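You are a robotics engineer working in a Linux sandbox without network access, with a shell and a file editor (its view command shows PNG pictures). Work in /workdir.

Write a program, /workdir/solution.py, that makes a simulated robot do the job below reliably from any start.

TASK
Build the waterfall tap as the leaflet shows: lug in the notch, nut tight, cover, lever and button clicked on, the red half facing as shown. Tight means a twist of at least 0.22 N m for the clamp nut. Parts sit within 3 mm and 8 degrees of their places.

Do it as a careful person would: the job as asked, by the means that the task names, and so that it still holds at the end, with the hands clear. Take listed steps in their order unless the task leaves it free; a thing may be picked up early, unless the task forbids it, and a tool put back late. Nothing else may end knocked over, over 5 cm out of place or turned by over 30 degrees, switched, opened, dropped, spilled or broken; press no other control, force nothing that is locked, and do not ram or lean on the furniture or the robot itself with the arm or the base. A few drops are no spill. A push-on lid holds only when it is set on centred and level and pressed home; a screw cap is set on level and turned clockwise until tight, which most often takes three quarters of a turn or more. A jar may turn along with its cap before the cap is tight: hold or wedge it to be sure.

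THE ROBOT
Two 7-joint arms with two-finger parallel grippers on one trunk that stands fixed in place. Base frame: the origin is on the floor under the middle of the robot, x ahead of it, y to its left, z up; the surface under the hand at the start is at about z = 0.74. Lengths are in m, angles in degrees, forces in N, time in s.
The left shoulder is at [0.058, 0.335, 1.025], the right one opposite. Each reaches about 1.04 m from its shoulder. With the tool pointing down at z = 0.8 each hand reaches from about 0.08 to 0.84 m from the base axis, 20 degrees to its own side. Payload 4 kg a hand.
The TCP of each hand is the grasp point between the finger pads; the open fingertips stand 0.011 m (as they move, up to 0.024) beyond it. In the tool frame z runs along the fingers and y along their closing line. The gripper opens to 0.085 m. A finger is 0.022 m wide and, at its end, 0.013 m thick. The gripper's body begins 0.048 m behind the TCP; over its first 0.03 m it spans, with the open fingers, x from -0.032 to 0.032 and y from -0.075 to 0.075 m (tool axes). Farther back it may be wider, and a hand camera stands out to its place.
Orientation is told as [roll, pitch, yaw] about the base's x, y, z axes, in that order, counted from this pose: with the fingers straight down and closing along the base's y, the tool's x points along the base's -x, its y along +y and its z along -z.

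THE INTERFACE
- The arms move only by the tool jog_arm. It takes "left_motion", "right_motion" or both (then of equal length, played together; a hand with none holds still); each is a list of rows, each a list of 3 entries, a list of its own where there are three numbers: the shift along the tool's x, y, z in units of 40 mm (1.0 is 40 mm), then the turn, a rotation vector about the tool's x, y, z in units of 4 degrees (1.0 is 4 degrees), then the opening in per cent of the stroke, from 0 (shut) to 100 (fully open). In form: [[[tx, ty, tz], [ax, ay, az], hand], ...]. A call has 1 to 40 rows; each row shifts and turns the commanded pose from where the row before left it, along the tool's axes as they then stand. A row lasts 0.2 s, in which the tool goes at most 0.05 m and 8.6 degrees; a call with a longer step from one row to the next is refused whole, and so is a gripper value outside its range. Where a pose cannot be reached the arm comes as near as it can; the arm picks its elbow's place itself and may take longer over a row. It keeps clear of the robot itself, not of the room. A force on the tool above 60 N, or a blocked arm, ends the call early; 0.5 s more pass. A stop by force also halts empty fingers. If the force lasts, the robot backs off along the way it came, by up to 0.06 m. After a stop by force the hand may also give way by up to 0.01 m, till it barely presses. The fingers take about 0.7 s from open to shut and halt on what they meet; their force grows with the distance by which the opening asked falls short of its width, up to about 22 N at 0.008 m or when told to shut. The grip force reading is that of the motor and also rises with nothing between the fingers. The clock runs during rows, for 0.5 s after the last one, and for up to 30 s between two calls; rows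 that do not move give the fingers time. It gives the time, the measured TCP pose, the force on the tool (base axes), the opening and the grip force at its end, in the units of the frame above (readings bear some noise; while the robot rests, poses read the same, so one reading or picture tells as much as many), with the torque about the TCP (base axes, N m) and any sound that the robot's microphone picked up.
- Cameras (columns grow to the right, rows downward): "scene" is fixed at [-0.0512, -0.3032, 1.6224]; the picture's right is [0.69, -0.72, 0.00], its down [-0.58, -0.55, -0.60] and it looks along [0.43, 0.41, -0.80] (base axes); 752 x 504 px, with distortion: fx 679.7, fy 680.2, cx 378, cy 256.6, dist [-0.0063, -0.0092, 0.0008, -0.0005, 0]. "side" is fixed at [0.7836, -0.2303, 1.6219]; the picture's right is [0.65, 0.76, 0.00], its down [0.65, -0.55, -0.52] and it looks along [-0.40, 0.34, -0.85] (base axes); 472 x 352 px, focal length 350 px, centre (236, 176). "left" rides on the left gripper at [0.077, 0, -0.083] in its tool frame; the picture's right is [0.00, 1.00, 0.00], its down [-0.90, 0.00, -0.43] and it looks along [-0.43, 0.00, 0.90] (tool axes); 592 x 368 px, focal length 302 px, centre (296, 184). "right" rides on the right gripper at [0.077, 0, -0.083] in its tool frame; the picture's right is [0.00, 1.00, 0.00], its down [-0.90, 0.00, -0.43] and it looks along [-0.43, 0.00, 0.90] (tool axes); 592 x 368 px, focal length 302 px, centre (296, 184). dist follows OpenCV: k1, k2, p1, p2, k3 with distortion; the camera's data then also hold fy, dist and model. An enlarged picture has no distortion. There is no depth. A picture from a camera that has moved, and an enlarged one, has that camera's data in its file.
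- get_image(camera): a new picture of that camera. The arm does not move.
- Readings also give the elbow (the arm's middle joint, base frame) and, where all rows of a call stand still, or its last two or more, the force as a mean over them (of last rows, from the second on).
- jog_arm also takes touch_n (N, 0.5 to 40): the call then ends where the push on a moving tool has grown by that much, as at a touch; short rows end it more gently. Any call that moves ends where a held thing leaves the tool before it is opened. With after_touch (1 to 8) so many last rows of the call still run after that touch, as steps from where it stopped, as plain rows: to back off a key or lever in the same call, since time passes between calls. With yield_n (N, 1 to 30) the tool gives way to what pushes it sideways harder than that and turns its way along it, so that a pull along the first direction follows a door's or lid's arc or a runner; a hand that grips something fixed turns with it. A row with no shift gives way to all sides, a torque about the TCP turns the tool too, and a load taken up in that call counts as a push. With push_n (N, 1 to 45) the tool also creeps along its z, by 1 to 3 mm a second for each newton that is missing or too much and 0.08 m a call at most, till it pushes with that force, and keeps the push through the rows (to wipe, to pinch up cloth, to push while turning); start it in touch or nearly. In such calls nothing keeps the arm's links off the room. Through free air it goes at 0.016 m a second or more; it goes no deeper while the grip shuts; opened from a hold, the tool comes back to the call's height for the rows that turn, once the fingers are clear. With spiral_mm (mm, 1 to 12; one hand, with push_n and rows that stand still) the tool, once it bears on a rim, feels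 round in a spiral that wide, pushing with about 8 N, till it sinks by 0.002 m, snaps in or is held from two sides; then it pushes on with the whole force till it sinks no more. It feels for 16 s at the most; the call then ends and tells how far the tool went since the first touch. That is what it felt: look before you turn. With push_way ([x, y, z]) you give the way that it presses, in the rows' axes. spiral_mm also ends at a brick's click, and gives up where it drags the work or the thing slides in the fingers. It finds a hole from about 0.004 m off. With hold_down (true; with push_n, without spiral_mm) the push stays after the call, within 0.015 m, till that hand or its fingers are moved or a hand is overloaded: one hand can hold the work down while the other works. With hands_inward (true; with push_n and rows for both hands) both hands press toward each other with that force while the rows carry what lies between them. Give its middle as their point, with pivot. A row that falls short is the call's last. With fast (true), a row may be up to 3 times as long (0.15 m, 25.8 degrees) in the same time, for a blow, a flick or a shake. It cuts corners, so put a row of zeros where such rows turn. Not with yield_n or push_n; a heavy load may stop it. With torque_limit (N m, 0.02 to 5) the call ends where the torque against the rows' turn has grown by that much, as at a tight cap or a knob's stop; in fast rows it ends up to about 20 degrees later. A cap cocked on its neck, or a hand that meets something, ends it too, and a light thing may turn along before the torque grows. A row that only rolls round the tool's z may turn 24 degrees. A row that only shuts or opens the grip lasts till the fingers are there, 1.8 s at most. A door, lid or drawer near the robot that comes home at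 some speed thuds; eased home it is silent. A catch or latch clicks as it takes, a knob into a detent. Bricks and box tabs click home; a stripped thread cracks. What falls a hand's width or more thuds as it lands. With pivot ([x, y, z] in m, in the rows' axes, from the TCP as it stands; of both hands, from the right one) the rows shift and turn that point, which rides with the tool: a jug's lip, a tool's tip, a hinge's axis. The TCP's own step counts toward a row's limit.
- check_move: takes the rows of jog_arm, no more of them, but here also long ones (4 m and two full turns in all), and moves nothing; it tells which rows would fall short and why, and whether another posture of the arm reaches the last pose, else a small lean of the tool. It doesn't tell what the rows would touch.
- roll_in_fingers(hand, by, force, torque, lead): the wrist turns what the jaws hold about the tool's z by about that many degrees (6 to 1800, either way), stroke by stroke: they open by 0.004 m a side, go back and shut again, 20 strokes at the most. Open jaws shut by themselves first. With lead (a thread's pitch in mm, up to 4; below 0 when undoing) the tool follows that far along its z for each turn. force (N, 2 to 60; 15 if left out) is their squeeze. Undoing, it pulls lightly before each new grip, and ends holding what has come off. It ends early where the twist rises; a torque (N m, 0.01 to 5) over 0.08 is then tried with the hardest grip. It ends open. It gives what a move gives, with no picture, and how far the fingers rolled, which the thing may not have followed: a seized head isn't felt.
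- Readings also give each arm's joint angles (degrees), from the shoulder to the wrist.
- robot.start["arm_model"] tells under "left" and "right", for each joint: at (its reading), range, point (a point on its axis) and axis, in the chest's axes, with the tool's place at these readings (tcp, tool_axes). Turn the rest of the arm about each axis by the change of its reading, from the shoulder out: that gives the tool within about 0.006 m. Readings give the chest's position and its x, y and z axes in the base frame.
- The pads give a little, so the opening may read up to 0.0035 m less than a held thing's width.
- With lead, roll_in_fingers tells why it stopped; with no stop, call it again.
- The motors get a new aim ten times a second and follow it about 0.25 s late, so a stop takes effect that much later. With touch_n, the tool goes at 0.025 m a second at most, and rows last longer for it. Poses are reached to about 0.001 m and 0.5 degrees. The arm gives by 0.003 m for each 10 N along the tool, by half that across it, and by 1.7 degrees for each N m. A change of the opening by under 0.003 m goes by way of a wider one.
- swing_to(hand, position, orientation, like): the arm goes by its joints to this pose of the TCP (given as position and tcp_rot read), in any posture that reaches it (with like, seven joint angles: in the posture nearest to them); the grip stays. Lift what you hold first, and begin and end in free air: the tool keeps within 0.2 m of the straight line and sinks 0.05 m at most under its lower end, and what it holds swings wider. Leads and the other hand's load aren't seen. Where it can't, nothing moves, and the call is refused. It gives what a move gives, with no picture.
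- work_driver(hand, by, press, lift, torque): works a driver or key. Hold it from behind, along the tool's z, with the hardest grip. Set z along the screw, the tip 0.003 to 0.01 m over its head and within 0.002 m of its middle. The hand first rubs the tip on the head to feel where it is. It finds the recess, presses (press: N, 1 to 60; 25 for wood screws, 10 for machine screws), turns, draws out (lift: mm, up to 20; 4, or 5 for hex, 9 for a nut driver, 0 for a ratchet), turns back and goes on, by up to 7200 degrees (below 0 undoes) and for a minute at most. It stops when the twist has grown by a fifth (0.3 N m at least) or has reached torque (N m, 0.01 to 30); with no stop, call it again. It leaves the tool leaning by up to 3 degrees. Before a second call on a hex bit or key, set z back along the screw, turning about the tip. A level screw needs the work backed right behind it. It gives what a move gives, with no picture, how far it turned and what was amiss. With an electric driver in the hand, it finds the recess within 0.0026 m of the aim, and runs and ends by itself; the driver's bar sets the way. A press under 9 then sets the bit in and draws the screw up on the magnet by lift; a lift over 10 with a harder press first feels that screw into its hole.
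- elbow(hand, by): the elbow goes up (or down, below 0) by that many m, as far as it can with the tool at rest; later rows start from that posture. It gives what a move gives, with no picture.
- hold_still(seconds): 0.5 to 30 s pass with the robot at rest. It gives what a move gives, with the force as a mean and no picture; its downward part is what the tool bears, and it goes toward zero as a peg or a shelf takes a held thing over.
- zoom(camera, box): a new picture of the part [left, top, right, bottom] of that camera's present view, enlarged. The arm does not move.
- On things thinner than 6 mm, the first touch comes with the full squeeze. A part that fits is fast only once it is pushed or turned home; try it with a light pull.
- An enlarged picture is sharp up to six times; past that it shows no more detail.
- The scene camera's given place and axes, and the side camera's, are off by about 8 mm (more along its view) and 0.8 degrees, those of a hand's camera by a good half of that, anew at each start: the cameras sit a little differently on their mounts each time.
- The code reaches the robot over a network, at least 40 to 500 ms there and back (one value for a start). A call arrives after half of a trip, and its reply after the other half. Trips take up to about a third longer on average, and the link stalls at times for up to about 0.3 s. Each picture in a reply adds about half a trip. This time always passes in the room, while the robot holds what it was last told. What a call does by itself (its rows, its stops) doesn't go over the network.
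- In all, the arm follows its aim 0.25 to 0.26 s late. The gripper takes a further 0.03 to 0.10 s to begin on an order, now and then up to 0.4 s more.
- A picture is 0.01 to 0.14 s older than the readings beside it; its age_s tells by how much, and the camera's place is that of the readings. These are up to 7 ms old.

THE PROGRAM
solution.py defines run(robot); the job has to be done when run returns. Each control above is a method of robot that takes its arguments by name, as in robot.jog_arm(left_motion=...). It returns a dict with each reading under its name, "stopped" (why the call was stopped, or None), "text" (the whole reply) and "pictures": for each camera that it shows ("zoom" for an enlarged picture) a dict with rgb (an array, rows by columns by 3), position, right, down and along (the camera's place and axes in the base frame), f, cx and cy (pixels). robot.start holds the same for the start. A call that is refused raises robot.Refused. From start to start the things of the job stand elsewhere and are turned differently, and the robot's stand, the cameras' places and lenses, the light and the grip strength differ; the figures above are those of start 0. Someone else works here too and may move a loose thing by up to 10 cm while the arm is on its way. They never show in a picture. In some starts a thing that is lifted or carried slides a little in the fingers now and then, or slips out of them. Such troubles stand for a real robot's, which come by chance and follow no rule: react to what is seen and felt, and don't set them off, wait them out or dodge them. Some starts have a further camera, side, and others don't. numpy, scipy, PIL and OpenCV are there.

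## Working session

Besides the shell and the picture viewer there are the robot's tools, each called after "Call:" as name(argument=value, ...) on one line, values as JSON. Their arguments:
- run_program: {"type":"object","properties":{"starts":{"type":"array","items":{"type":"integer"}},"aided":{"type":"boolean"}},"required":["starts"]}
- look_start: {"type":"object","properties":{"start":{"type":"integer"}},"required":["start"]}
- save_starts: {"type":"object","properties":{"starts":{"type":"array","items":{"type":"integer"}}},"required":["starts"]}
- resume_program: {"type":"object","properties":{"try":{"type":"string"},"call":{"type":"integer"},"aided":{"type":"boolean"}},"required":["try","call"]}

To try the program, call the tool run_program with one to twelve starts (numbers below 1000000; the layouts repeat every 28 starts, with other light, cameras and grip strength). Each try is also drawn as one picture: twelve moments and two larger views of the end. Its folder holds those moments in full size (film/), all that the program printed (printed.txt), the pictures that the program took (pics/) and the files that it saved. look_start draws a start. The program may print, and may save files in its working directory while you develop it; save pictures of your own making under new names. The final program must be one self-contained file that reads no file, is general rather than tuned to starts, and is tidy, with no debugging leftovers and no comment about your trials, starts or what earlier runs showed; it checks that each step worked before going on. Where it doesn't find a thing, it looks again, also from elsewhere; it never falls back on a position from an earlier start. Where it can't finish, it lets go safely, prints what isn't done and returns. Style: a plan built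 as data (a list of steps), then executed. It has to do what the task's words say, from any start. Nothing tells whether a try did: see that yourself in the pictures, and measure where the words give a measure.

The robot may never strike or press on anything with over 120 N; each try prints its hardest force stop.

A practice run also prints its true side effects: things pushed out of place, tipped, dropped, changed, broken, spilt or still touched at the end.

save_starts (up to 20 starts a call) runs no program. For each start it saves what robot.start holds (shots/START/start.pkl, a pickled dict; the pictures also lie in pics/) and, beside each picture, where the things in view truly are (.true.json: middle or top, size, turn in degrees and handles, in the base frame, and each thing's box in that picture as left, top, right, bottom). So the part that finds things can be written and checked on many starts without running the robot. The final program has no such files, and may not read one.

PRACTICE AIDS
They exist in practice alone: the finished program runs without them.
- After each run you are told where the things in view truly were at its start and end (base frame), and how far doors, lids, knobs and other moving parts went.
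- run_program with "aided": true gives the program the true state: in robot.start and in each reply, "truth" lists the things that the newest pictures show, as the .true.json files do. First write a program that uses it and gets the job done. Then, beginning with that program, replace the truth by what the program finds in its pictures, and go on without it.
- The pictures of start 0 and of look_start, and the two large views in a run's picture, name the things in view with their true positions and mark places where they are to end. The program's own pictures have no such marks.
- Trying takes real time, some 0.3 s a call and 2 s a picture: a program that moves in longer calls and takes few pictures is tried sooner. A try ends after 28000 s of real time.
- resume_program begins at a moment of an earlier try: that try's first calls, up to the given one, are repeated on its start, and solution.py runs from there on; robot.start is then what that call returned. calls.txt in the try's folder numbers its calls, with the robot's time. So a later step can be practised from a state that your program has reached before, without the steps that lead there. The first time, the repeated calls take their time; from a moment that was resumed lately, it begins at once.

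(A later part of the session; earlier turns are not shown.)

```bash
cd /workdir && cat src/d_parts.py
```

```text
# ---------------------------------------------------------------- the parts and how to hold them

Hold = namedtuple('Hold', 'width band spins axes catch', defaults=[pose(), np.inf])
Hold.__doc__ = """The fingers shut to `width` on a band of heights, at any of these turns about z.
Heights and turns are told in `axes`, a pose in the part's frame.
A part that slides off the band may still hang in the fingers by a piece of the width `catch`."""

Rest = namedtuple('Rest', 'solids yaws match holds tilt pose', defaults=[(), 0, pose()])
Rest.__doc__ = """A way in which a thing rests on the table, with its z `tilt` degrees off the vertical.
It is sought at these yaws and counts as found from a likeness of `match`.
A fallen part is handed over from its first hold; the others serve to move it aside."""

Seat = namedtuple('Seat', 'poses entry clicks keyed short', defaults=[False, False, 0.0])
Seat.__doc__ = """Poses in which a part may be let go, `short` of the bottom; it first meets the seat `entry` higher.
On a keyed seat it matters which way the part faces."""

Move = namedtuple('Move', 'cost arm hold opening pick goal seat')
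Move.__doc__ = """The tool takes the pose `pick` in the part's frame, and brings the part to the pose `goal`."""

ALL_ROUND = range(0, 360, 15)
FINE_YAWS, COARSE_YAWS = range(0, 360, 6), range(0, 360, 12)
LEVEL, CROSSWISE, ASLANT = (0, 180), (90, 270), (25, 155, 205, 335)


def tilted(tilt, middle, height):
    """A part tilted about its y, with the point `middle` of its axis this high over the origin."""
    return pose(height * Z, tilt * Y) @ pose(-middle * Z)


def on_tap(at, yaws):
    """Poses in the tap's frame."""
    return [pose(at, yaw * Z) for yaw in yaws]


# Each thing's upright rest comes first. The things are sought in this order, the easiest first.
RESTS = {
    'nut': [
        Rest(NUT, [0], 0.76, [Hold(44.6, (4, 15), ALL_ROUND)]),
        Rest(FALLEN_NUT, [0], 0.76, [Hold(44.6, (0, 12), ALL_ROUND)], 180, tilted(180, 16.1, 0)),
        Rest(NUT_ON_ITS_RIM, FINE_YAWS, 0.6,
             [Hold(44.6, (0, 12), LEVEL), Hold(16.1, (-9, 9), LEVEL, pose((-14, 0, 8), -90 * X))],
             90, tilted(90, 8, 22.5)),
    ],
    'lever': [
        Rest(LEVER, FINE_YAWS, 0.46, [Hold(44, (5, 22), LEVEL + ASLANT), Hold(44, (13, 22), LEVEL + ASLANT)]),
        Rest(FALLEN_LEVER, FINE_YAWS, 0.5, [Hold(44, (0, 10), LEVEL + ASLANT)], 180, tilted(180, 24.1, 0)),
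        *(Rest(solids, FINE_YAWS, 0.46, [Hold(6.8, (-6, 11), LEVEL, pose((50, 0, 20.4), -90 * up * X))],
               90, pose(22 * Z, 9.4 * Y) @ pose(turn=90 * up * X) @ pose(-12 * Z))
          for up, solids in LEVER_ON_ITS_SIDE.items()),
    ],
    'stand': [
        Rest(STAND, [0], 0.5),
    ],
    'cover': [
        Rest(COVER, [0], 0.48, [Hold(50, (4, 16), ALL_ROUND)]),
        Rest(FALLEN_COVER, [0], 0.5, [Hold(50, (0, 12), ALL_ROUND)], 180, tilted(180, 24.7, 0)),
        Rest(COVER_ON_ITS_RIM, FINE_YAWS, 0.53,
             [Hold(50, (0, 12), LEVEL), Hold(24.7, (-9, 9), LEVEL, pose((-9, 0, 12.4), -90 * X))],
             90, tilted(90, 8, 25.3)),
    ],
    'cartridge': [
        Rest(CARTRIDGE, COARSE_YAWS, 0.48, [Hold(21, (44, 57), ALL_ROUND, catch=9)]),
        Rest(FALLEN_CARTRIDGE, FINE_YAWS, 0.5,
             [Hold(30, (4, 28), LEVEL), Hold(30, (4, 28), ASLANT), Hold(21, (44, 57), LEVEL + ASLANT, catch=9)],
             90, tilted(90, 25, 15)),
    ],
    'button': [
        Rest(BUTTON, COARSE_YAWS, 0.44, [Hold(19, (7, 14), ALL_ROUND)]),
        Rest(FALLEN_BUTTON, COARSE_YAWS, 0.53, [], 65, tilted(65, 0, 6)),
        Rest(FALLEN_BUTTON, COARSE_YAWS, 0.53,
             [Hold(13.2, (0, 5), LEVEL), Hold(14.8, (-5, 5), CROSSWISE, pose(7.4 * Z, -90 * Y))],
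             90, tilted(90, 8, 9.5)),
        Rest(FALLEN_BUTTON, [0], 0.56, [Hold(13.2, (0, 5), ALL_ROUND)], 180, tilted(180, 14.8, 0)),
    ],
    'comb': [
        Rest(COMB, range(0, 180, 10), 0.46, [Hold(12, (16, 27), CROSSWISE), Hold(32, (16.5, 27), LEVEL)]),
        Rest(FALLEN_COMB, FINE_YAWS, 0.56,
             [Hold(32, (0, 13), LEVEL), Hold(27, (-3.5, 6), CROSSWISE, pose(13.5 * Z, -90 * Y))],
             90, tilted(90, 13.5, 6)),
        Rest(FALLEN_COMB, FINE_YAWS, 0.45,
             [Hold(12, (0, 13), CROSSWISE), Hold(27, (-6, 6), CROSSWISE, pose(13.5 * Z, -90 * Y))],
             90, tilted(90, 13.5, 16) @ pose(turn=90 * Z)),
        Rest(FALLEN_COMB, range(0, 180, 6), 0.56, [Hold(32, (0, 13), LEVEL), Hold(12, (0, 13), CROSSWISE)],
             180, tilted(180, 27, 0)),
    ],
    'rod': [
        Rest(ROD, [0], 0.45, [Hold(14, (77, 90), ALL_ROUND)]),
        Rest(FALLEN_ROD, range(0, 360, 3), 0.37,
             [Hold(6, (44, 66), LEVEL), Hold(14, (77, 88), LEVEL), Hold(6, (18, 40), LEVEL)],
             90, tilted(87, 50, 5.6)),
    ],
}
SEATS = {
    'comb': Seat(on_tap((75, 0, 62), LEVEL), 14),
    'cartridge': Seat(on_tap(76 * Z, [0]), 40, keyed=True),
    'nut': Seat(on_tap(111 * Z, ALL_ROUND), 10),
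    'cover': Seat(on_tap(104 * Z, ALL_ROUND), 18, clicks=True),
    'lever': Seat(on_tap(133 * Z, [0]), 15, clicks=True, keyed=True),
    'button': Seat(on_tap(151 * Z, [0]), 6, clicks=True, keyed=True),
    'rod': Seat(on_tap((-42, 0, 14), ALL_ROUND), 39),
}
MAY_SWING = ('lever', 'rod')
ROD_IN_STAND = pose(4 * Z)
ROD_RELEASES = (0.0, 20.0, 28.0)
NUT_TRAVEL, NUT_PITCH, NUT_TORQUE = 6.0, 1.5, 0.3
PAD_HALF_WIDTH = 11.0
FINGER_PLAYS = (16.0, 8.0)
PITCHES = (0, 12, 24, 32, 42, 52, 90, 102, 114, 126, 138, 156, 168, 180)
OVERLAPS = (-13, -10, -7, -4, -3, -1, 2, 4, 6, 8, 11, 14, 17)
MOST_LEAN = 52
HOVER = 70.0
TABLE_CLEARANCE = 0.8
PAD_GIVE, GAP_TOLERANCE = 1.0, 4.0
LONG_SLIDE = 20.0


def table_rests(name):
    """The ways in which a thing can rest on the table; the rod stands only in its stand."""
    return RESTS[name][1:] if name == 'rod' else RESTS[name]


def grasps(hold, rest):
    """Tool poses, with their costs, on a part that rests so.
    The fingers close along its y, and a corner of the pads is at an end of the band."""
    reach, band = finger_reach(hold.width), np.outer(np.linspace(*hold.band, 25), Z)
    tilt = round(angle_between((rest.pose @ hold.axes)[:3, 2], Z) / 10) * 10
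    for pitch, side, across in product(PITCHES, (1, -1), OVERLAPS):
        if abs(pitch - tilt) > MOST_LEAN or side < 0 and pitch in LEVEL:
            continue
        upper = 1 if pitch < 90 else -1
        corner = side * upper * PAD_HALF_WIDTH, 0, reach
        grasp = tool_pose((-side * across, 0, hold.band[upper < 0]), 0, -side * pitch * Y) @ pose(np.negative(corner))
        x, _, z = carry(inverse(grasp), band).T
        covered = (np.abs(x) < PAD_HALF_WIDTH + 0.1) & (z < reach + 0.1)
        length = covered.mean() * np.ptp(hold.band)
        if length > 3.5 and (abs(x[covered].mean()) < 7 or 20 < pitch < 160):
            off_middle = abs(across + 10) / 4 if tilt == 90 else abs(x[covered].mean()) / (4 + abs(pitch - tilt) / 4)
            yield abs(pitch - tilt) / 10 + 2.5 * (1 - covered.mean()) + off_middle + 0.3 * (side * pitch > 0), grasp


def room_between(one, other):
    """The least distance between two hands that come to the same part, open or shut."""
    gaps = product((one.hold.width, one.opening), (other.hold.width, other.opening), (0, 20))
    return min(Body(hand_solids(gap), one.pick).distance(carry(other.pick @ pose(-back * Z), hand_skin(facing))).min()
               for gap, facing, back in gaps)


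def meetings(give, take, spot):
    """Poses of a part at this spot in the air, with their costs, at which two hands hold it from either side."""
    axis = Rotation.align_vectors(give.pick[:3, 2] - take.pick[:3, 2], Z)[0].as_rotvec(degrees=True)
    for slope, swing, roll in product((90, 65, 115, 45, 135), (0, 25, -25), range(0, 360, 30)):
        lean = -give.arm.outward * slope * heading(swing)
        place = tool_pose(spot, roll, lean) @ inverse(pose(take.pick[:3, 3], axis))
        tools = [(move.arm, place @ move.pick @ pose(-back * Z)) for move in (give, take) for back in (0, HOVER)]
        leans = np.array([angle_between(tool[:3, 2], -Z) for _, tool in tools])
        if leans.max() < 97:
            yield sum(arm.strain(tool) for arm, tool in tools) / 2 + np.ptp(leans) / 60 + abs(swing) / 50, place


def way_out(tool, lift):
    """From a grasp straight up by `lift`, then back along the fingers."""
    return [tool, raised(tool, lift), raised(tool, lift) @ pose(-HOVER * Z)]


@lru_cache
def hand_skin(gap):
    return np.vstack([Body(finger_solids(gap), pose()).skin(4), Body([PALM, *ARM_END], pose()).skin(10)])


class Clutter:
    """Everything that a hand must keep clear of, as points."""

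    def __init__(self, bodies):
        self.bodies = bodies
        skins = [body.skin(12 if body.solids is LEAFLET else 4) for body in bodies]
        self.tree = cKDTree(np.vstack(skins))
        self.owners = np.repeat(np.arange(len(bodies)), [len(skin) for skin in skins])

    def room(self, tool, hand):
        """The distance of the hand's skin from the nearest thing, up to 12 mm."""
        skin = carry(tool, hand)
        far, nearest = self.tree.query(skin, distance_upper_bound=14)
        near = far < min(14, far.min() + 4)
        return min([12, *(self.bodies[i].distance(skin[near]).min() for i in set(self.owners[nearest[near]]))])

    def crowding(self, tool, lift, opening, width):
        """A cost for the open hand's way to and from this pose, at which it shuts to this width;
        infinite where it would touch a thing or the table."""
        hand, (_, lifted, hover) = hand_skin(opening), way_out(tool, lift)
        way = [raised(tool, 6), lifted, lifted @ pose(-HOVER / 3 * Z), lifted @ pose(-HOVER / 1.5 * Z), hover]
        lowest = carry(tool, np.vstack([hand, hand_skin(width)]))[:, 2].min()
        if lowest < TABLE_CLEARANCE or self.room(tool, hand) < 0.7:
            return np.inf
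        room = min(self.room(place, hand) for place in way)
        return np.inf if room < 2.5 else 4 * ramp(room, 6.5, 2.5) ** 2 + ramp(room, 12, 6)

    def hidden(self, points, tool):
        """The share of these points that the camera can't see from this tool pose."""
        return 1 - in_sight(points, carry(tool, CAMERA_PLACE), self.bodies).mean()


class Load:
    """A part in the fingers. `held` is its pose in the tool's frame, `home` a pose at which it can be put back."""

    def __init__(self, name, rest, move, place, home):
        self.name, self.rest, self.move, self.home, self.arm = name, rest, move, home, move.arm
        self.held = self.taken = inverse(move.arm.tool) @ place
        self.slip = np.zeros(4)  # A shift across the fingers, one upward, and turns about the tool's x and y.

    @property
    def place(self):
        return self.arm.tool @ self.held

    @property
    def body(self):
        return Body(self.rest.solids, self.place)

    @property
    def firm(self):
        """Whether the fingers are on the band that they were meant to hold."""
        return abs(self.arm.gap + PAD_GIVE - self.move.hold.width) < GAP_TOLERANCE

    @property
    def lost(self):
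        return self.arm.gap + PAD_GIVE < min(self.move.hold.width, self.move.hold.catch) - GAP_TOLERANCE

    def check(self):
        if not self.firm:
            raise Setback(f'the {self.name} has slipped')

    def tool_for(self, goal, above=0.0):
        return raised(goal, above) @ inverse(self.held)

    def track(self, views, others):
        """Measures how the part lies in the fingers, in which it may slide down, swing or spin.
        The first view is the holding hand's own."""
        self.check()
        solids, tool = self.rest.solids, self.arm.tool
        pinch = carry(tool @ self.taken, np.mean(self.move.hold.band) * Z)
        swing = 16.0 if self.name in MAY_SWING else 0.0

        def model(slip):
            return pose(slip[0] * tool[:3, 1] + slip[1] * Z) @ about(pinch, tool[:3, :2] @ slip[2:]) @ tool @ self.taken

        slips = np.array(list(product(both_ways(1.5, 0.5), np.arange(-12, 1.3, 0.6), [0], both_ways(swing, 0.5))))
        changes = np.abs(slips - self.slip).sum(1)
        slips = slips[changes.argsort()]
        places = [model(slip) for slip in slips]
        scores = scan(views, solids, places, others) - 0.005 * np.sort(changes)
        if self.name == 'rod':  # Unlike a gap or a glint of its width, the rod has no edges right beside it.
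            scores -= 0.4 * scan(views, BESIDE_ROD, places, others)
        self.slip = slips[scores.argmax()]
        seen = fit(views if swing else views[:1], solids, lambda change: model(self.slip + change),
                   (0.5, 0.5, 0.01 + swing / 60, 0.01 + swing / 16), others, slack=0.5, spacing=0.8)
        if self.name == 'button':
            spin = pose(turn=(button_spin(views, seen, others) or 0) * Z)
            self.taken, seen = self.taken @ spin, seen @ spin
        show_load(self, views, seen, others, self.slip)  #DBG
        if likeness(views, Body(solids, seen), others) < 0.5 * self.rest.match:
            raise Setback(f'the {self.name} is not seen in the fingers')
        self.held = inverse(tool) @ seen
```

```bash
cd /workdir && sed -n 1,380p src/e_task.py
```

```text
# ---------------------------------------------------------------- the job

ATTEMPTS = 8
RELAYS = 4
ROOM_TO_THE_LEFT = 450.0
CLEAR_MARGIN = 0.15
PROPPED_LEANS = [22 * heading(angle) for angle in range(0, 360, 30)]
# Distance, twist of the wrist, slant in the picture, and the tool's lean toward the shoulder and aside.
CALIBRATION_VIEWS = [(270, -125, 17, 0, 0), (300, -60, 20, 22, 12), (390, 0, 14, 0, 0),
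                     (290, 60, 28, 0, -16), (260, 125, 17, 0, 0), (400, 130, 22, 10, 24)]


class Job:
    """The robot at the table, and what it knows: `things` holds every thing where it was last seen,
    `rests` how it lay there, `load` what is being carried, and `tried` the tool poses used so far on each part."""

    def __init__(self, robot):
        self.robot = robot  #DBG
        self.arms = [Arm(robot, side) for side in ('left', 'right')]
        self.things, self.rests = {}, {}
        self.parked, self.handled, self.clicked, self.fitted = set(), set(), set(), set()
        self.views, self.tried, self.load = [], [], None

    @property
    def tap(self):
        return self.things['tap'].pose

    def others(self, name=None):
        return [body for key, body in self.things.items() if key != name]

    def go(self, arm, goal):
        """Takes a hand, and what it holds, over the things on the table to a pose."""
        loaded = self.load is not None and self.load.arm is arm
        points = hand_skin(STROKE / 4)
        if loaded:
            points = np.vstack([points, Body(self.load.rest.solids, self.load.held).skin(8)])
        hang = max(-(points @ tool[2, :3]).min() for tool in (arm.aim, goal, STRAIGHT_DOWN))
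        arm.travel(goal, hang + 22 + max(body.skin(10)[:, 2].max() for body in self.others('leaflet')), loaded)

    # Keeping the arms apart

    def partner(self, arm):
        return self.arms[arm is self.arms[0]]

    def parking(self, arm):
        at = np.array([260, min(self.tap[1, 3], 0) + 350 * arm.outward, 300])
        return tool_pose(at, arm.nearest_yaw(at, yaw_and_lean(arm.aim)[0]))

    def park(self, arm):
        if arm not in self.parked:
            arm.travel(self.parking(arm), 260)
            self.parked.add(arm)

    def clear_hands(self):
        for arm in sorted(self.arms, key=lambda arm: arm.tool[2, 3]):
            self.park(arm)

    def use(self, arm):
        """Gets the other arm out of this one's way."""
        self.park(self.partner(arm))
        self.parked.discard(arm)
        return arm

    def effort(self, arm, way):
        """What it costs the arm to pass through these poses while the other one is parked."""
        strain = arm.strain(way[0])
        if strain == np.inf:
            return strain
        partner = self.partner(arm)
        return max([strain, *map(arm.strain, way[1:])]) + arm.nearness(way[-1], partner.bones(self.parking(partner)))

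    # Finding things

    def survey(self, rows):
        """Pictures from above with both hands; a row gives x, the middle y, the hands' distance from it and height."""
        tag('survey')  #DBG
        self.parked.clear()
        views = []
        for x, y, spread, height in rows:
            for arm in sorted(self.arms, key=lambda arm: arm.outward * (arm.tool[1, 3] - y)):
                at = np.array([x, y + spread * arm.outward, 0])
                arm.travel(sighting(at, height, 180, 25.5, -22 * Y), 230)
                views.append(arm.look())
        return views

    def survey_round_tap(self, offset=0.0):
        x, y = self.tap[:2, 3]
        return self.survey([(x + 80 + offset, y, 170 + 2 * offset, 390), (x - 90 + offset, y, 170 + 2 * offset, 350)])

    def find_tap(self):
        for row in ((490, 0, 160, 460), (600, 0, 200, 440), (400, 0, 200, 440)):
            self.views = self.survey([row])
            charts = (Chart([view], (525, 0), (275, 300), 135, 3.0) for view in self.views)
            score, place = max((chart.search(Body(TAP, pose()), range(150, 211, 6))[0] for chart in charts), key=first)
            note('tap', score, place)  #DBG
            if score > 0.17:
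                self.things['tap'] = Body(TAP, place)
                self.views += self.survey_round_tap()
                return
        raise Setback('the tap is not in sight')

    def calibrate(self):
        """Measures the tap's place and both cameras' errors together, from six sides with each hand."""
        tag('cal')  #DBG
        target, views = carry(self.tap, (-5, 0, 35)), []
        for arm in self.arms:
            side = unit((self.use(arm).shoulder - target) * [1, 1, 0])
            for distance, twist, slant, toward, aside in CALIBRATION_VIEWS:
                lean = toward * np.cross(Z, side) + aside * arm.outward * side
                arm.travel(arm.viewpoint(target, distance, twist * arm.outward, slant, lean), 190)
                views.append(arm.look(target, 85))

        def model(values):
            self.arms[0].mount[:], self.arms[1].mount[:] = values[4:10], values[10:]
            return pose(values[:3]) @ self.tap @ pose(turn=values[3] * Z)

        tap = Body(TAP, fit(views, TAP, model, [20, 20, 1, 5] + 2 * [8, 8, 8, 1, 1, 1], slack=16, spacing=1.2))
        note('cal', np.array([likeness([view], tap) for view in views]), tap.pose, self.arms[0].mount, self.arms[1].mount)  #DBG
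        if likeness(views, tap) < 0.6:
            raise Setback('the pictures of the tap disagree')
        self.things['tap'] = tap
        self.arms[0].leftmost = self.tap[1, 3] + ROOM_TO_THE_LEFT

    def chart(self, views, middle, span, margin, cell, screens=()):
        return Chart(views, middle, span, margin, cell, [Body(TAP_BODY, self.tap), *screens])

    def find_leaflet(self):
        """The leaflet leans behind the tap; the hands must keep clear of it."""
        chart = self.chart(self.views, carry(self.tap, (-210, 0, 0)), (140, 220), 220, 3.0)
        (score, foot), = chart.search(Body(LEAFLET_FOOT, pose()), np.arange(-30, 31, 1.5))
        note('leaflet', score, foot)  #DBG
        if score < 0.1:
            self.views = self.survey_round_tap(30)
            raise Setback('the leaflet is not in sight')
        self.things['leaflet'] = Body(LEAFLET, foot @ pose(turn=LEAFLET_LEAN * Y))

    def table_chart(self, views, *shown):
        """A chart of the table, without the things whose places are known, bar those to be shown."""
        known = [body for name, body in self.things.items() if name not in shown]
        return self.chart(views, self.tap[:3, 3] + 40 * X, (220, 500), 80, 2.0, known)

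    def vacant(self, chart, name, floor):
        """The chart's cells at which a thing may rest on this floor: the table, or the tap's plate."""
        cells = np.dstack([chart.grid, np.full(chart.grid.shape[:2], floor + 12.0)])
        free = np.min([body.distance(cells) for body in self.others(name)], axis=0) > 4
        behind = carry(inverse(self.things['leaflet'].pose), cells)
        free &= (behind[..., 0] < 0) | (np.abs(behind[..., 1]) > 225)
        return free & (Body(PLATE, self.tap).distance(cells - (floor + 5) * Z) < 0) if floor else free

    def look_round(self, body, others):
        """Two close views of a body, from different sides that leave it in plain sight."""
        middle, radius = body.ball()
        clutter, choices = Clutter(others), []
        for arm in self.arms:
            tools = [arm.viewpoint(middle, 260, twist, 18) for twist in range(-140, 141, 20)]
            costs = np.array([self.effort(arm, [tool]) for tool in tools]) + 0.08 * (arm in self.parked)
            choices.append((costs, tools, arm))
        costs, tools, arm = min(choices, key=lambda choice: np.sort(choice[0])[:8].mean())
        hand = hand_skin(self.use(arm).opening)
        costs += [6 * clutter.hidden(body.skin(6), tool) + 12 - clutter.room(tool, hand) for tool in tools]
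        views = []
        for _ in range(2 if np.isfinite(costs).any() else 0):
            best = tools[np.argmin(costs + [abs(arm.twist(tool) - arm.twist(arm.aim)) / 300 for tool in tools])]
            self.go(arm, best)
            views.append(arm.look(middle, radius + 16))
            costs += [3 * ramp(angle_between(tool[:3, 0], best[:3, 0]), 130, 0) for tool in tools]
        return views

    def measure(self, name, rest, views, place, slack, lean=None):
        """How far the likeness of a thing that rests near this place passes its match, and the thing as seen.
        With a lean, it is taken to be propped up on one side by about that much."""
        others, middle = self.others(name), (place @ inverse(rest.pose))[:3, 3]
        skin = Body(rest.solids, pose()).skin(3)
        heights = carry(place, skin)[:, 2]

        def leaning(values):
            return place @ pose([*values[:2], 0]) @ about(15 * Z, [*values[2:], 0])

        def shifted(values):
            return pose([*values[:2], 0]) @ about(middle, values[2] * Z) @ place

        def propped(values):
            tipped = about([*middle[:2], 0.8 * heights.max()], lean + [*values[3:], 0]) @ shifted(values)
            return raised(tipped, heights.min() - carry(tipped, skin)[:, 2].min())

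        model, spreads = shifted, (3, 3, 8 if len(rest.yaws) > 1 else 0.01)
        if name == 'rod' and not rest.tilt:
            model, spreads = leaning, (0.3, 0.3, 3, 3)
        elif lean is not None:
            model, spreads = propped, (*spreads, 4, 4)
        body = Body(rest.solids, fit(views, rest.solids, model, spreads, others, slack, spacing=1.0))
        score = likeness(views, body, others) - 0.05 * (lean is not None)
        show_measure(name, views, body, others, score)  #DBG
        overlap = max(-other.distance(body.skin(3)).min() for other in others)
        return score - rest.match - ramp(overlap, 2.5, 5), body

    def identify(self, name, rests, guess, floor=0.0):
        """Looks closely at a body's place and tells whether the thing lies there in any of these rests.
        A part that has fallen next to another thing may also lean on that."""
        others = self.others(name)
        views = self.look_round(guess, others)
        if not views:
            return False
        middle, span = (guess.ball()[0], 24) if rests[-1].tilt else (guess.pose[:3, 3], 12)
        chart, found = self.chart(views, middle, span, 80, 0.8), []
        for rest in rests:
            for yaws in np.array_split(rest.yaws, 4 if rest.tilt == 90 else 1):
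                (_, place), = chart.search(Body(rest.solids, raised(rest.pose, floor)), yaws)
                found.append((*self.measure(name, rest, views, place, 2.0), rest))
        if name in self.handled and not floor and max(found, key=first)[0] < CLEAR_MARGIN:
            for _, body, rest in sorted(found, key=lambda flat: likeness(views, flat[1], others))[-3:]:
                if min(other.distance(body.skin(3)).min() for other in others) < 10:
                    found += [(*self.measure(name, rest, views, body.pose, 10.0, lean), rest) for lean in PROPPED_LEANS]
        margin, body, rest = max(found, key=first)
        if margin > 0:
            self.things[name], self.rests[name] = body, rest
            if name == 'stand':
                self.see_rod(views)
        return margin > 0

    def see_rod(self, views):
        """Notes the rod, if these views show it upright in its stand."""
        rest = RESTS['rod'][0]
        margin, body = self.measure('rod', rest, views, self.things['stand'].pose @ ROD_IN_STAND, 5.0)
        if margin > 0:
            self.things['rod'], self.rests['rod'] = body, rest

    def locate(self, name, chart, rests, floor=0.0):
        """Looks closely at the likeliest places of a thing on the chart till one of them holds it."""
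        tag('find ' + name)  #DBG
        vacant, guesses, tried = self.vacant(chart, name, floor), [], []
        for rest in rests:
            found = chart.search(Body(rest.solids, raised(rest.pose, floor)), rest.yaws, vacant, count=3)
            guesses.append([Body(rest.solids, place) for _, place in found])
        for guess in chain(*zip(*guesses)):
            middle = guess.ball()[0][:2]
            if len(tried) < len(rests) + 2 and all(np.linalg.norm(middle - other) > 20 for other in tried):
                tried.append(middle)
                if self.identify(name, rests, guess, floor):
                    return True
        return False

    def find(self, name):
        """Seeks a thing in new pictures of the whole table, however it may lie, and then on its seat."""
        for offset in (0, 40, -30):
            views, rests = self.survey_round_tap(offset), table_rests(name)
            if name == 'rod':
                self.locate('stand', self.table_chart(views, 'stand'), RESTS['stand'])
            if (name in self.things or self.locate(name, self.table_chart(views), rests)
                    or self.locate(name, self.table_chart(views, 'tap'), rests, PLATE_HEIGHT)):
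                return
            if name in self.handled:
                self.check_seat(name)
                if name in self.things:
                    return
        raise Setback(f'the {name} is not in sight')

    def find_parts(self):
        chart = self.table_chart(self.views, 'tap')
        for name, rests in RESTS.items():
            if name not in self.things and (name == 'rod' or not self.locate(name, chart, rests[:1])):
                self.find(name)

    # Planning moves

    def seats_on_tap(self, name):
        """The part's seat; the rod may also be let go early, where the hand can't follow it down."""
        seat = SEATS[name]
        return [seat._replace(poses=[raised(self.tap @ place, short) for place in seat.poses],
                              entry=seat.entry - short, short=short)
                for short in (ROD_RELEASES if name == 'rod' else [0.0])]

    def seated(self, name, sunk=0.0):
        return Body(RESTS[name][0].solids, raised(self.tap @ SEATS[name].poses[0], -sunk))

    def seats_on_table(self, name, rest):
        """Poses in this rest at the clearest places on the table, those near the part first."""
        grid = product((-40, 0, 40), (-270, -220, -170, -120, 120, 170, 220, 270), [0])
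        spots = carry(self.tap, list(grid)) * [1, 1, 0]
        clearance = np.min([body.distance(spots + 10 * Z) for body in self.others(name)], axis=0)
        costs = np.linalg.norm(spots - self.things[name].pose[:3, 3], axis=1) / 6 - np.minimum(clearance, 110)
        return [Seat([pose(spot, yaw * Z) @ rest.pose for spot in pair for yaw in range(0, 360, 30)], 16.0)
                for pair in spots[np.argsort(costs)[:6]].reshape(-1, 2, 3)]

    def lift(self, name, place):
        """How far a part must rise from this place before it is free."""
        sunk = place[2, 2] > 0.9 and (name == 'rod' or place[2, 3] > 2 * PLATE_HEIGHT)
        return SEATS[name].entry + 4.0 if sunk else 16.0

    def repeats(self, name, arm, tool):
        """How often the arm has been at about this pose with this part; what failed once may well fail again."""
        changes = [inverse(tool) @ other for part, by, other in self.tried if part == name and by is arm]
        return sum(np.linalg.norm(change[:3, 3]) < 12 and np.linalg.norm(turn_of(change)) < 20 for change in changes)

    def plan_move(self, name, rest, place, seats, arms):
        """The best arm and grasp with which to take a part from a place, or from the air if that is None,
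        to the first of these seats that can be reached; None if there is none."""
        clutter, known = Clutter(self.others(name)), {}

        def costs_at(tool, lift, gaps, watched):
            """The cost for each arm of a visit to this pose, with the fingers going between these gaps."""
            key = *gaps, *np.round(tool[:3], 2).flat
            if key not in known:
                way = way_out(tool, lift)
                upright = angle_between(tool[:3, 2], -Z) < MOST_LEAN + 3
                costs = np.array([self.effort(arm, way) if upright else np.inf for arm in arms])
                if costs.min() < np.inf:
                    costs += clutter.crowding(tool, lift, *gaps)
                    costs += [2 * self.repeats(name, arm, tool) for arm in arms]
                if costs.min() < np.inf and watched:
                    costs += 6 * clutter.hidden(thinned(Body(rest.solids, place).skin(4), 40), way[-1])
                known[key] = costs
            return known[key]

        options = sorted(((cost + rank + (FINGER_PLAYS[0] - play) / 4, hold, hold.width + play, grasp)
                          for rank, hold in enumerate(rest.holds) for cost, grasp in grasps(hold, rest)
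                          for play in FINGER_PLAYS), key=first)
        best = Move(np.inf, *[None] * 6)
        for seat, (cost, hold, opening, grasp) in product(seats, options):
            if best.arm and (seat is not best.seat or cost + 2.5 > best.cost):
                break
            picks, gaps = [hold.axes @ pose(turn=spin * Z) @ grasp for spin in hold.spins], (opening, hold.width)
            for pick in picks:
                if place is None:
                    taking = cost + np.ones(len(arms))
                else:
                    taking = cost + costs_at(place @ pick, self.lift(name, place), gaps, watched=True)
                for goal in seat.poses if taking.min() + 1 < best.cost else ():
                    put = goal @ (pick if seat.keyed else picks[0])
                    totals = taking + costs_at(put, seat.entry, gaps, watched=False)
                    if totals.min() < best.cost:
                        best = Move(totals.min(), arms[totals.argmin()], hold, opening, pick, put @ inverse(pick), seat)
        show_move(name, place, best)  #DBG
        return best if best.arm else None

    def plan_handover(self, name, rest, seats):
        """The best way for one hand to pick a part up and for the other to take it on to a seat in this rest:
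        both hands' moves and the part's pose as they meet; None if there is none."""
        place, lying, plans = self.things[name].pose, self.rests[name], []
        spot = np.array([self.tap[0, 3], min(self.tap[1, 3], 0) - 90, 300])
        lying = lying._replace(holds=lying.holds[:1])
        for giver in self.arms:
            give = self.plan_move(name, lying, place, [Seat([place], 16.0, keyed=True)], [giver])
            for hold in rest.holds if give else ():
                onward = self.plan_move(name, rest._replace(holds=[hold]), None, seats, [self.partner(giver)])
                for spin in hold.spins if onward else ():
                    turn = pose(turn=(spin - hold.spins[0]) * Z)
                    take = onward._replace(pick=turn @ onward.pick, goal=onward.goal @ inverse(turn))
                    room = room_between(give, take)
                    if room > 1:
                        cost = give.cost + take.cost + 3 * ramp(room, 6, 1)
                        plans += [(cost + effort, give, take, meeting)
                                  for effort, meeting in meetings(give, take, spot) if effort < np.inf]
        show_handover(name, plans)  #DBG
        return min(plans, key=first)[1:] if plans else None

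    # Moving parts

    def reach(self, name, move):
        """Grips a part where the hand's own camera finds it."""
        tag('pick ' + name)  #DBG
        arm, rest, lift = self.use(move.arm), self.rests[name], self.lift(name, self.things[name].pose)
        arm.opening = move.opening
        self.tried += [(name, arm, place @ move.pick) for place in (self.things[name].pose, move.goal)]
        self.go(arm, way_out(self.things[name].pose @ move.pick, lift)[-1])
        expected = self.things.pop(name)
        margin, body = self.measure(name, rest, self.watch([arm], expected), expected.pose, 4.0)
        if margin < -0.05:
            raise Setback(f'the {name} is no longer where it was')
        at, lifted, _ = way_out(body.pose @ move.pick, lift)
        arm.move(lifted, stride=5.0, touch_n=GUARD_FORCE)
        arm.settle(at, finger_reach(move.hold.width) * Z)
        self.grip(name, rest, move, body.pose, body.pose)

    def pick_up(self, name, move):
        self.reach(name, move)
        _, lifted, hover = way_out(move.arm.aim, self.lift(name, self.load.home))
        move.arm.move(lifted, stride=4.0)
```

```bash
cd /workdir && sed -n 380,720p src/e_task.py
```

```text
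        move.arm.move(lifted, stride=4.0)
        move.arm.move(hover, stride=15.0)
        self.load.check()

    def grip(self, name, rest, move, place, home):
        move.arm.set_opening(0)
        load = Load(name, rest, move, place, home)
        if not load.firm:
            print('GAP', move.arm.gap, move.hold.width, move.hold.band)  #DBG
            raise Setback(f'the fingers missed the {name}')
        self.load = load
        self.handled.add(name)

    def hand_over(self, name, rest, give, take, meeting):
        """Turns a fallen part upright by passing it from one hand to the other."""
        self.pick_up(name, give)
        tag('hand over ' + name)  #DBG
        giver, taker = give.arm, take.arm
        giver.travel(self.load.tool_for(meeting), meeting[2, 3], loaded=True)
        place = self.load.place
        self.parked.discard(taker)
        taker.opening = take.opening
        taker.travel(place @ take.pick @ pose(-HOVER * Z), meeting[2, 3], loaded=True)
        show_meeting(self, taker, giver)  #DBG
        taker.settle(place @ take.pick, finger_reach(take.hold.width) * Z)
        self.grip(name, rest, take, place, self.things['stand'].pose @ ROD_IN_STAND if name == 'rod' else take.goal)
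        show_meeting(self, taker, giver)  #DBG
        giver.set_opening(give.opening)
        giver.move(giver.aim @ pose(-HOVER * Z), stride=8.0)
        self.park(giver)

    def take(self, name, rest, seats):
        """Takes a part up so that it can go to one of these seats in this rest; tells whether there was a way."""
        if abs(rest.tilt - self.rests[name].tilt) < 90:
            plan = self.plan_move(name, rest, self.things[name].pose, seats, self.arms)
            if plan:
                self.pick_up(name, plan)
        else:
            plan = self.plan_handover(name, rest, seats)
            if plan:
                self.hand_over(name, rest, *plan)
        return bool(plan)

    def set_down(self, goal, entry):
        """Carries the load to a pose at which it rests, and lets it go there."""
        load = self.load
        tag('set down ' + load.name)  #DBG
        above = entry if load.firm else entry + LONG_SLIDE
        self.go(self.use(load.arm), load.tool_for(goal, above + 20))
        load.arm.settle(load.tool_for(goal, above), load.held[:3, 3])
        load.arm.lower(above + 4, 3.0, stride=1.5)
        self.let_go(entry)

    def let_go(self, lift):
        move, self.load = self.load.move, None
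        move.arm.set_opening(move.opening)
        move.arm.move(*way_out(move.arm.aim, lift)[1:], stride=10.0)

    def put_aside(self, name):
        """Moves a part to a clear place on the table, standing it up if it can; tells whether there was a way."""
        for rest in (RESTS[name][0], self.rests[name]):
            if (rest.tilt or name != 'rod') and self.take(name, rest, self.seats_on_table(name, rest)):
                move = self.load.move
                self.set_down(move.goal, move.seat.entry)
                if not self.identify(name, table_rests(name), Body(rest.solids, move.goal)):
                    self.find(name)
                return True
        return False

    def relay(self, name):
        """Puts a part aside or, where no grasp reaches it, a loose one next to it."""
        skin = self.things[name].skin(4)
        loose = [part for part in SEATS if part in self.things and part not in self.fitted]
        gaps = {part: self.things[part].distance(skin).min() for part in loose}
        if not any(self.put_aside(part) for part in sorted(gaps, key=gaps.get) if gaps[part] < 80):
            raise Setback(f'no grasp reaches the {name}')

    # Fitting parts

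    def post_witness(self):
        """Brings the free hand's camera to where it sees the load from the side; gives the arms that see it.
        The shiny rod shows well only against the dark plate."""
        holder, body = self.load.arm, self.load.body
        arm, middle = self.partner(holder), body.ball()[0]
        hand, bones = hand_skin(arm.opening), holder.bones(holder.tool)
        holding = Body(hand_solids(holder.gap), holder.tool)
        clutter, skin = Clutter(self.others() + [holding]), thinned(body.skin(4), 60)
        if self.load.name == 'rod':
            skin = carry(body.pose, np.outer(np.arange(-12, 22, 3), Z))

        def cost(tool):
            effort = arm.strain(tool) + arm.nearness(tool, bones)
            if effort == np.inf or clutter.room(tool, hand) < 12 or holding.distance(carry(tool, hand)).min() < 40:
                return np.inf
            eye = carry(tool, CAMERA_PLACE)
            sight = unit(middle - eye)
            effort += 4 * clutter.hidden(skin, tool) + abs(sight @ holder.tool[:3, 0]) + 2 * abs(sight[2])
            if self.load.name == 'rod':
                backdrop = eye + (skin - eye) * (eye[2] - PLATE_HEIGHT / 2) / (eye[2] - skin[:, 2:])
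                effort += 8 * (Body(PLATE, self.tap).distance(backdrop) > 0).mean()
            return effort

        tools = [sighting(middle, distance, side + 180, 22, lean * np.cross(Z, heading(side)))
                 for side in arm.outward * np.arange(60, 151, 15) for lean in (12, 20, 30) for distance in (380, 450)]
        tools += [about(carry(tool, CAMERA_PLACE), -20 * Y) @ tool for tool in tools]
        costs = [cost(tool) for tool in tools]
        note('  witness', min(costs), np.argmin(costs), tools[np.argmin(costs)][:3, 3])  #DBG
        if min(costs) < np.inf:
            self.parked.discard(arm)
            with suppress(Setback):
                arm.travel(tools[np.argmin(costs)], 260)
                return [holder, arm]
        return [holder]

    @staticmethod
    def watch(arms, body):
        middle, radius = body.ball()
        return [arm.look(middle, radius + 10) for arm in arms]

    def track_load(self, watchers):
        arm = self.load.arm
        gripper = Body([*finger_solids(arm.gap), PALM], arm.tool)
        self.load.track(self.watch(watchers, self.load.body), [*self.others(), gripper])

    def insert(self):
        """Carries the load over its seat and feels it home; gives the arms that see it there."""
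        load = self.load
        arm, goal, seat = load.arm, load.move.goal, load.move.seat
        tag('insert ' + load.name)  #DBG
        self.go(arm, load.tool_for(goal, seat.entry + 15))
        watchers = self.post_witness()
        arm.clicked = False
        play = seat.entry - 5 if load.name == 'rod' else 3.5 if seat.clicks else 2.5

        def is_home():
            self.track_load(watchers)
            miss = carry(load.place, seat.entry * Z) - carry(goal, seat.entry * Z)
            show_insert(load, miss)  #DBG
            return miss[2] < play and np.linalg.norm(miss[:2]) < 5.5

        for _ in range(3):
            for _ in range(2 if load.name == 'rod' else 1):
                self.track_load(watchers)
                arm.settle(load.tool_for(goal, seat.entry + 3), load.held[:3, 3])
            for feel in range(1 if load.name == 'rod' else 3):
                if feel:
                    arm.jog([arm.aim] * 3, push_n=8, spiral_mm=3, push_way=(-arm.aim[2, :3]).tolist())
                arm.lower(load.place[2, 3] - goal[2, 3] + (0 if seat.short else 4), 4.0)
                if seat.clicks and arm.clicked or is_home() and (not seat.clicks or self.press_home(arm)):
                    return watchers
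            arm.move(raised(arm.aim, goal[2, 3] + seat.entry + 12 - load.place[2, 3]), stride=4.0)
        raise Setback(f'the {load.name} does not go in')

    @staticmethod
    def press_home(arm):
        """Presses on the load till it has clicked, and tells whether it has."""
        for force in (8.0, 14.0):
            arm.lower(10, force, stride=1.0)
            if arm.clicked:
                break
        return arm.clicked

    def inspect(self, name, home, views):
        """Seeks a part on or over its seat in these views, and notes it as fitted if it is home."""
        rest, seat, others = RESTS[name][0], SEATS[name], self.others(name)
        places = [raised(home.pose, by) for by in np.r_[0:seat.entry + 3:0.5, -0.5:-3:-0.5]]
        start = places[scan(views, rest.solids, places, others).argmax()]
        spreads = (0.5, 0.5, 1, *[3 if name == 'rod' else 0.3] * 2, 3 if seat.keyed else 0.01)
        place = fit(views, rest.solids, lambda values: start @ pose(values[:3], values[3:]), spreads, others, 1.5, 1.0)
        body = Body(rest.solids, place)
        show_seated(name, views, body, others, home.pose)  #DBG
        if likeness(views, body, others) > rest.match:
            if (name in self.clicked) if seat.clicks else (place[2, 3] < home.pose[2, 3] + 3):
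                self.fitted.add(name)
            self.things[name], self.rests[name] = home if name in self.fitted else body, rest

    def check_seat(self, name, watchers=(), sunk=0.0):
        """Tells whether a part is home, as these arms see it or else from two other sides."""
        tag('seated ' + name)  #DBG
        home = self.seated(name, sunk)
        self.fitted.discard(name)
        if watchers:
            self.inspect(name, home, self.watch(watchers, home))
        if name not in self.fitted:
            self.inspect(name, home, self.look_round(home, self.others(name)))
        return name in self.fitted

    def make_room(self, name, later):
        """Moves a later part aside if no hand could take it once this one is fitted."""
        if later not in self.things:
            self.find(later)
        now, self.things = self.things, {**self.things, name: self.seated(name)}
        move = self.plan_move(later, self.rests[later], now[later].pose, self.seats_on_tap(later), self.arms)
        self.things = now
        if not move:
            self.relay(later)

    def fetch(self, name):
        """Gets a part into a hand that can fit it. What has fallen over is first stood up on the table, bar the rod."""
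        for _ in range(RELAYS):
            ready = name == 'rod' or angle_between(self.things[name].pose[:3, 2], Z) < 3
            if ready and self.take(name, RESTS[name][0], self.seats_on_tap(name)):
                return
            self.relay(name)
        raise Setback(f'no grasp takes the {name} to its seat')

    def fit_part(self, name):
        """Brings a part from wherever it is, in the hand or on the table, to its seat, and sees that it is home."""
        if self.load is None and name not in self.things:
            self.find(name)
        if name in self.fitted:
            return
        if self.load is None:
            self.fetch(name)
        watchers, move = self.insert(), self.load.move
        self.let_go(move.seat.entry)
        if move.arm.clicked:
            self.clicked.add(name)
        if not self.check_seat(name, watchers):
            raise Setback(f'the {name} is not on its seat')

    def tighten_nut(self):
        """Rolls the nut down till the twist rises to the torque, and sees that it has sunk by its travel."""
        tag('tighten')  #DBG
        nut, hold = self.things['nut'], RESTS['nut'][0].holds[0]
        at = carry(nut.pose, (hold.band[0] + finger_reach(hold.width)) * Z)
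        arm = self.use(min(self.arms, key=lambda a: np.linalg.norm(a.shoulder - at) + 40 * (a in self.parked)))
        tool = tool_pose(at, arm.easy_yaw(tool_pose(at, 0)))
        arm.opening = hold.width + FINGER_PLAYS[0]
        self.go(arm, raised(tool, 30))
        arm.settle(tool, 20 * Z)
        for _ in range(4):
            arm.read(arm.ask('roll_in_fingers', hand=arm.side, by=1800, force=22, torque=NUT_TORQUE, lead=NUT_PITCH))
            print(arm.reply['text'][:100].split('\n')[0], arm.reply['stopped'], arm.tool[:3, 3] - at)  #DBG
            tight = 'rose to the torque' in arm.reply['text']
            if tight:
                break
        arm.aim, arm.opening = arm.tool, arm.gap
        arm.move(raised(arm.aim, 70), stride=15.0)
        if not self.check_seat('nut', [arm], NUT_TRAVEL) or not tight:
            raise Setback('the nut is not tight')

    def face_button(self):
        """Looks at the red half and, if that faces aside, turns the button and clicks it in again."""
        home, others = self.seated('button'), self.others('button')
        for _ in range(3):
            self.fit_part('button')
            tag('face button')  #DBG
            spin = button_spin(self.look_round(home, others), home.pose, others)
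            note('face', spin, versus('button', home.pose))  #DBG
            if spin is None:
                raise Setback('the face of the button is not in sight')
            if abs(spin) < 5:
                return
            self.things['button'] = askew = Body(home.solids, home.pose @ pose(turn=spin * Z))
            move = self.plan_move('button', self.rests['button'], askew.pose, self.seats_on_tap('button'), self.arms)
            if not move:
                raise Setback('no grasp reaches the button')
            arm, turns = move.arm, [*np.linspace(0, spin, abs(spin) // 2), spin, spin]
            arm.clicked = True
            self.reach('button', move)
            arm.jog([about(self.load.home[:3, 3], -turn * Z) @ arm.aim for turn in turns], torque_limit=0.15)
            if arm.clicked:
                self.let_go(move.seat.entry)
                self.things['button'] = home
            if not arm.clicked:
                self.fitted.discard('button')
                self.clicked.discard('button')
        raise Setback('the red half faces aside')

    def recover(self, giving_up):
        """Brings the hands back to a state from which a step can begin. A part is put back, but the rod,
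        for which that is as hard as fitting it, stays in the hand for the next attempt."""
        tag('recover')  #DBG
        load = self.load
        if load:
            with suppress(Setback):
                load.arm.set_opening(0)
            if load.lost:
                self.load = None
        for arm in self.arms:
            if arm not in self.parked and not (self.load and arm is load.arm):
                with suppress(Setback):
                    arm.set_opening(max(arm.gap + FINGER_PLAYS[1], 20))
                    arm.move(*way_out(arm.aim, 16 if arm.tool[2, 3] < 230 else 0)[1:], stride=10.0)
        if self.load and (giving_up or load.name != 'rod' or load.rest.tilt):
            with suppress(Setback):
                self.set_down(load.home, self.lift(load.name, load.home))


# ---------------------------------------------------------------- the plan

Step = namedtuple('Step', 'title action arguments', defaults=[()])
PLAN = [
    Step('find the tap', Job.find_tap),
    Step('measure the tap and the cameras', Job.calibrate),
    Step('find the leaflet', Job.find_leaflet),
    Step('find the parts', Job.find_parts),
    Step('set the comb into the spout', Job.fit_part, ['comb']),
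    Step('set the cartridge in, lug in the notch', Job.fit_part, ['cartridge']),
    Step('set the nut on', Job.fit_part, ['nut']),
    Step('tighten the nut', Job.tighten_nut),
    Step('click the cover on', Job.fit_part, ['cover']),
    Step('keep the button within reach', Job.make_room, ['lever', 'button']),
    Step('click the lever on', Job.fit_part, ['lever']),
    Step('click the button in', Job.fit_part, ['button']),
    Step('face the red half to the left, as seen from the spout', Job.face_button),
    Step('set the rod into its guide', Job.fit_part, ['rod']),
    Step('take the hands clear', Job.clear_hands),
]


def perform(job, step):
    """Does one step, trying again after a setback, and tells whether it worked."""
    for attempt in range(1, ATTEMPTS + 1):
        try:
            step.action(job, *step.arguments)
            return True
        except (Setback, ValueError) as setback:
            print(f'Could not {step.title}: {setback}')
            job.recover(giving_up=attempt == ATTEMPTS)
            if 'not in sight' in str(setback) or 'no grasp' in str(setback): break  #DBG
    return False


def run(robot):
    job = Job(robot)
    DBG['job'] = job  #DBG
    for number, step in enumerate(PLAN):
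        if not perform(job, step):
            with suppress(Setback):
                job.clear_hands()
            print('Not done:', '; '.join(left.title for left in PLAN[number:]))
            return
```

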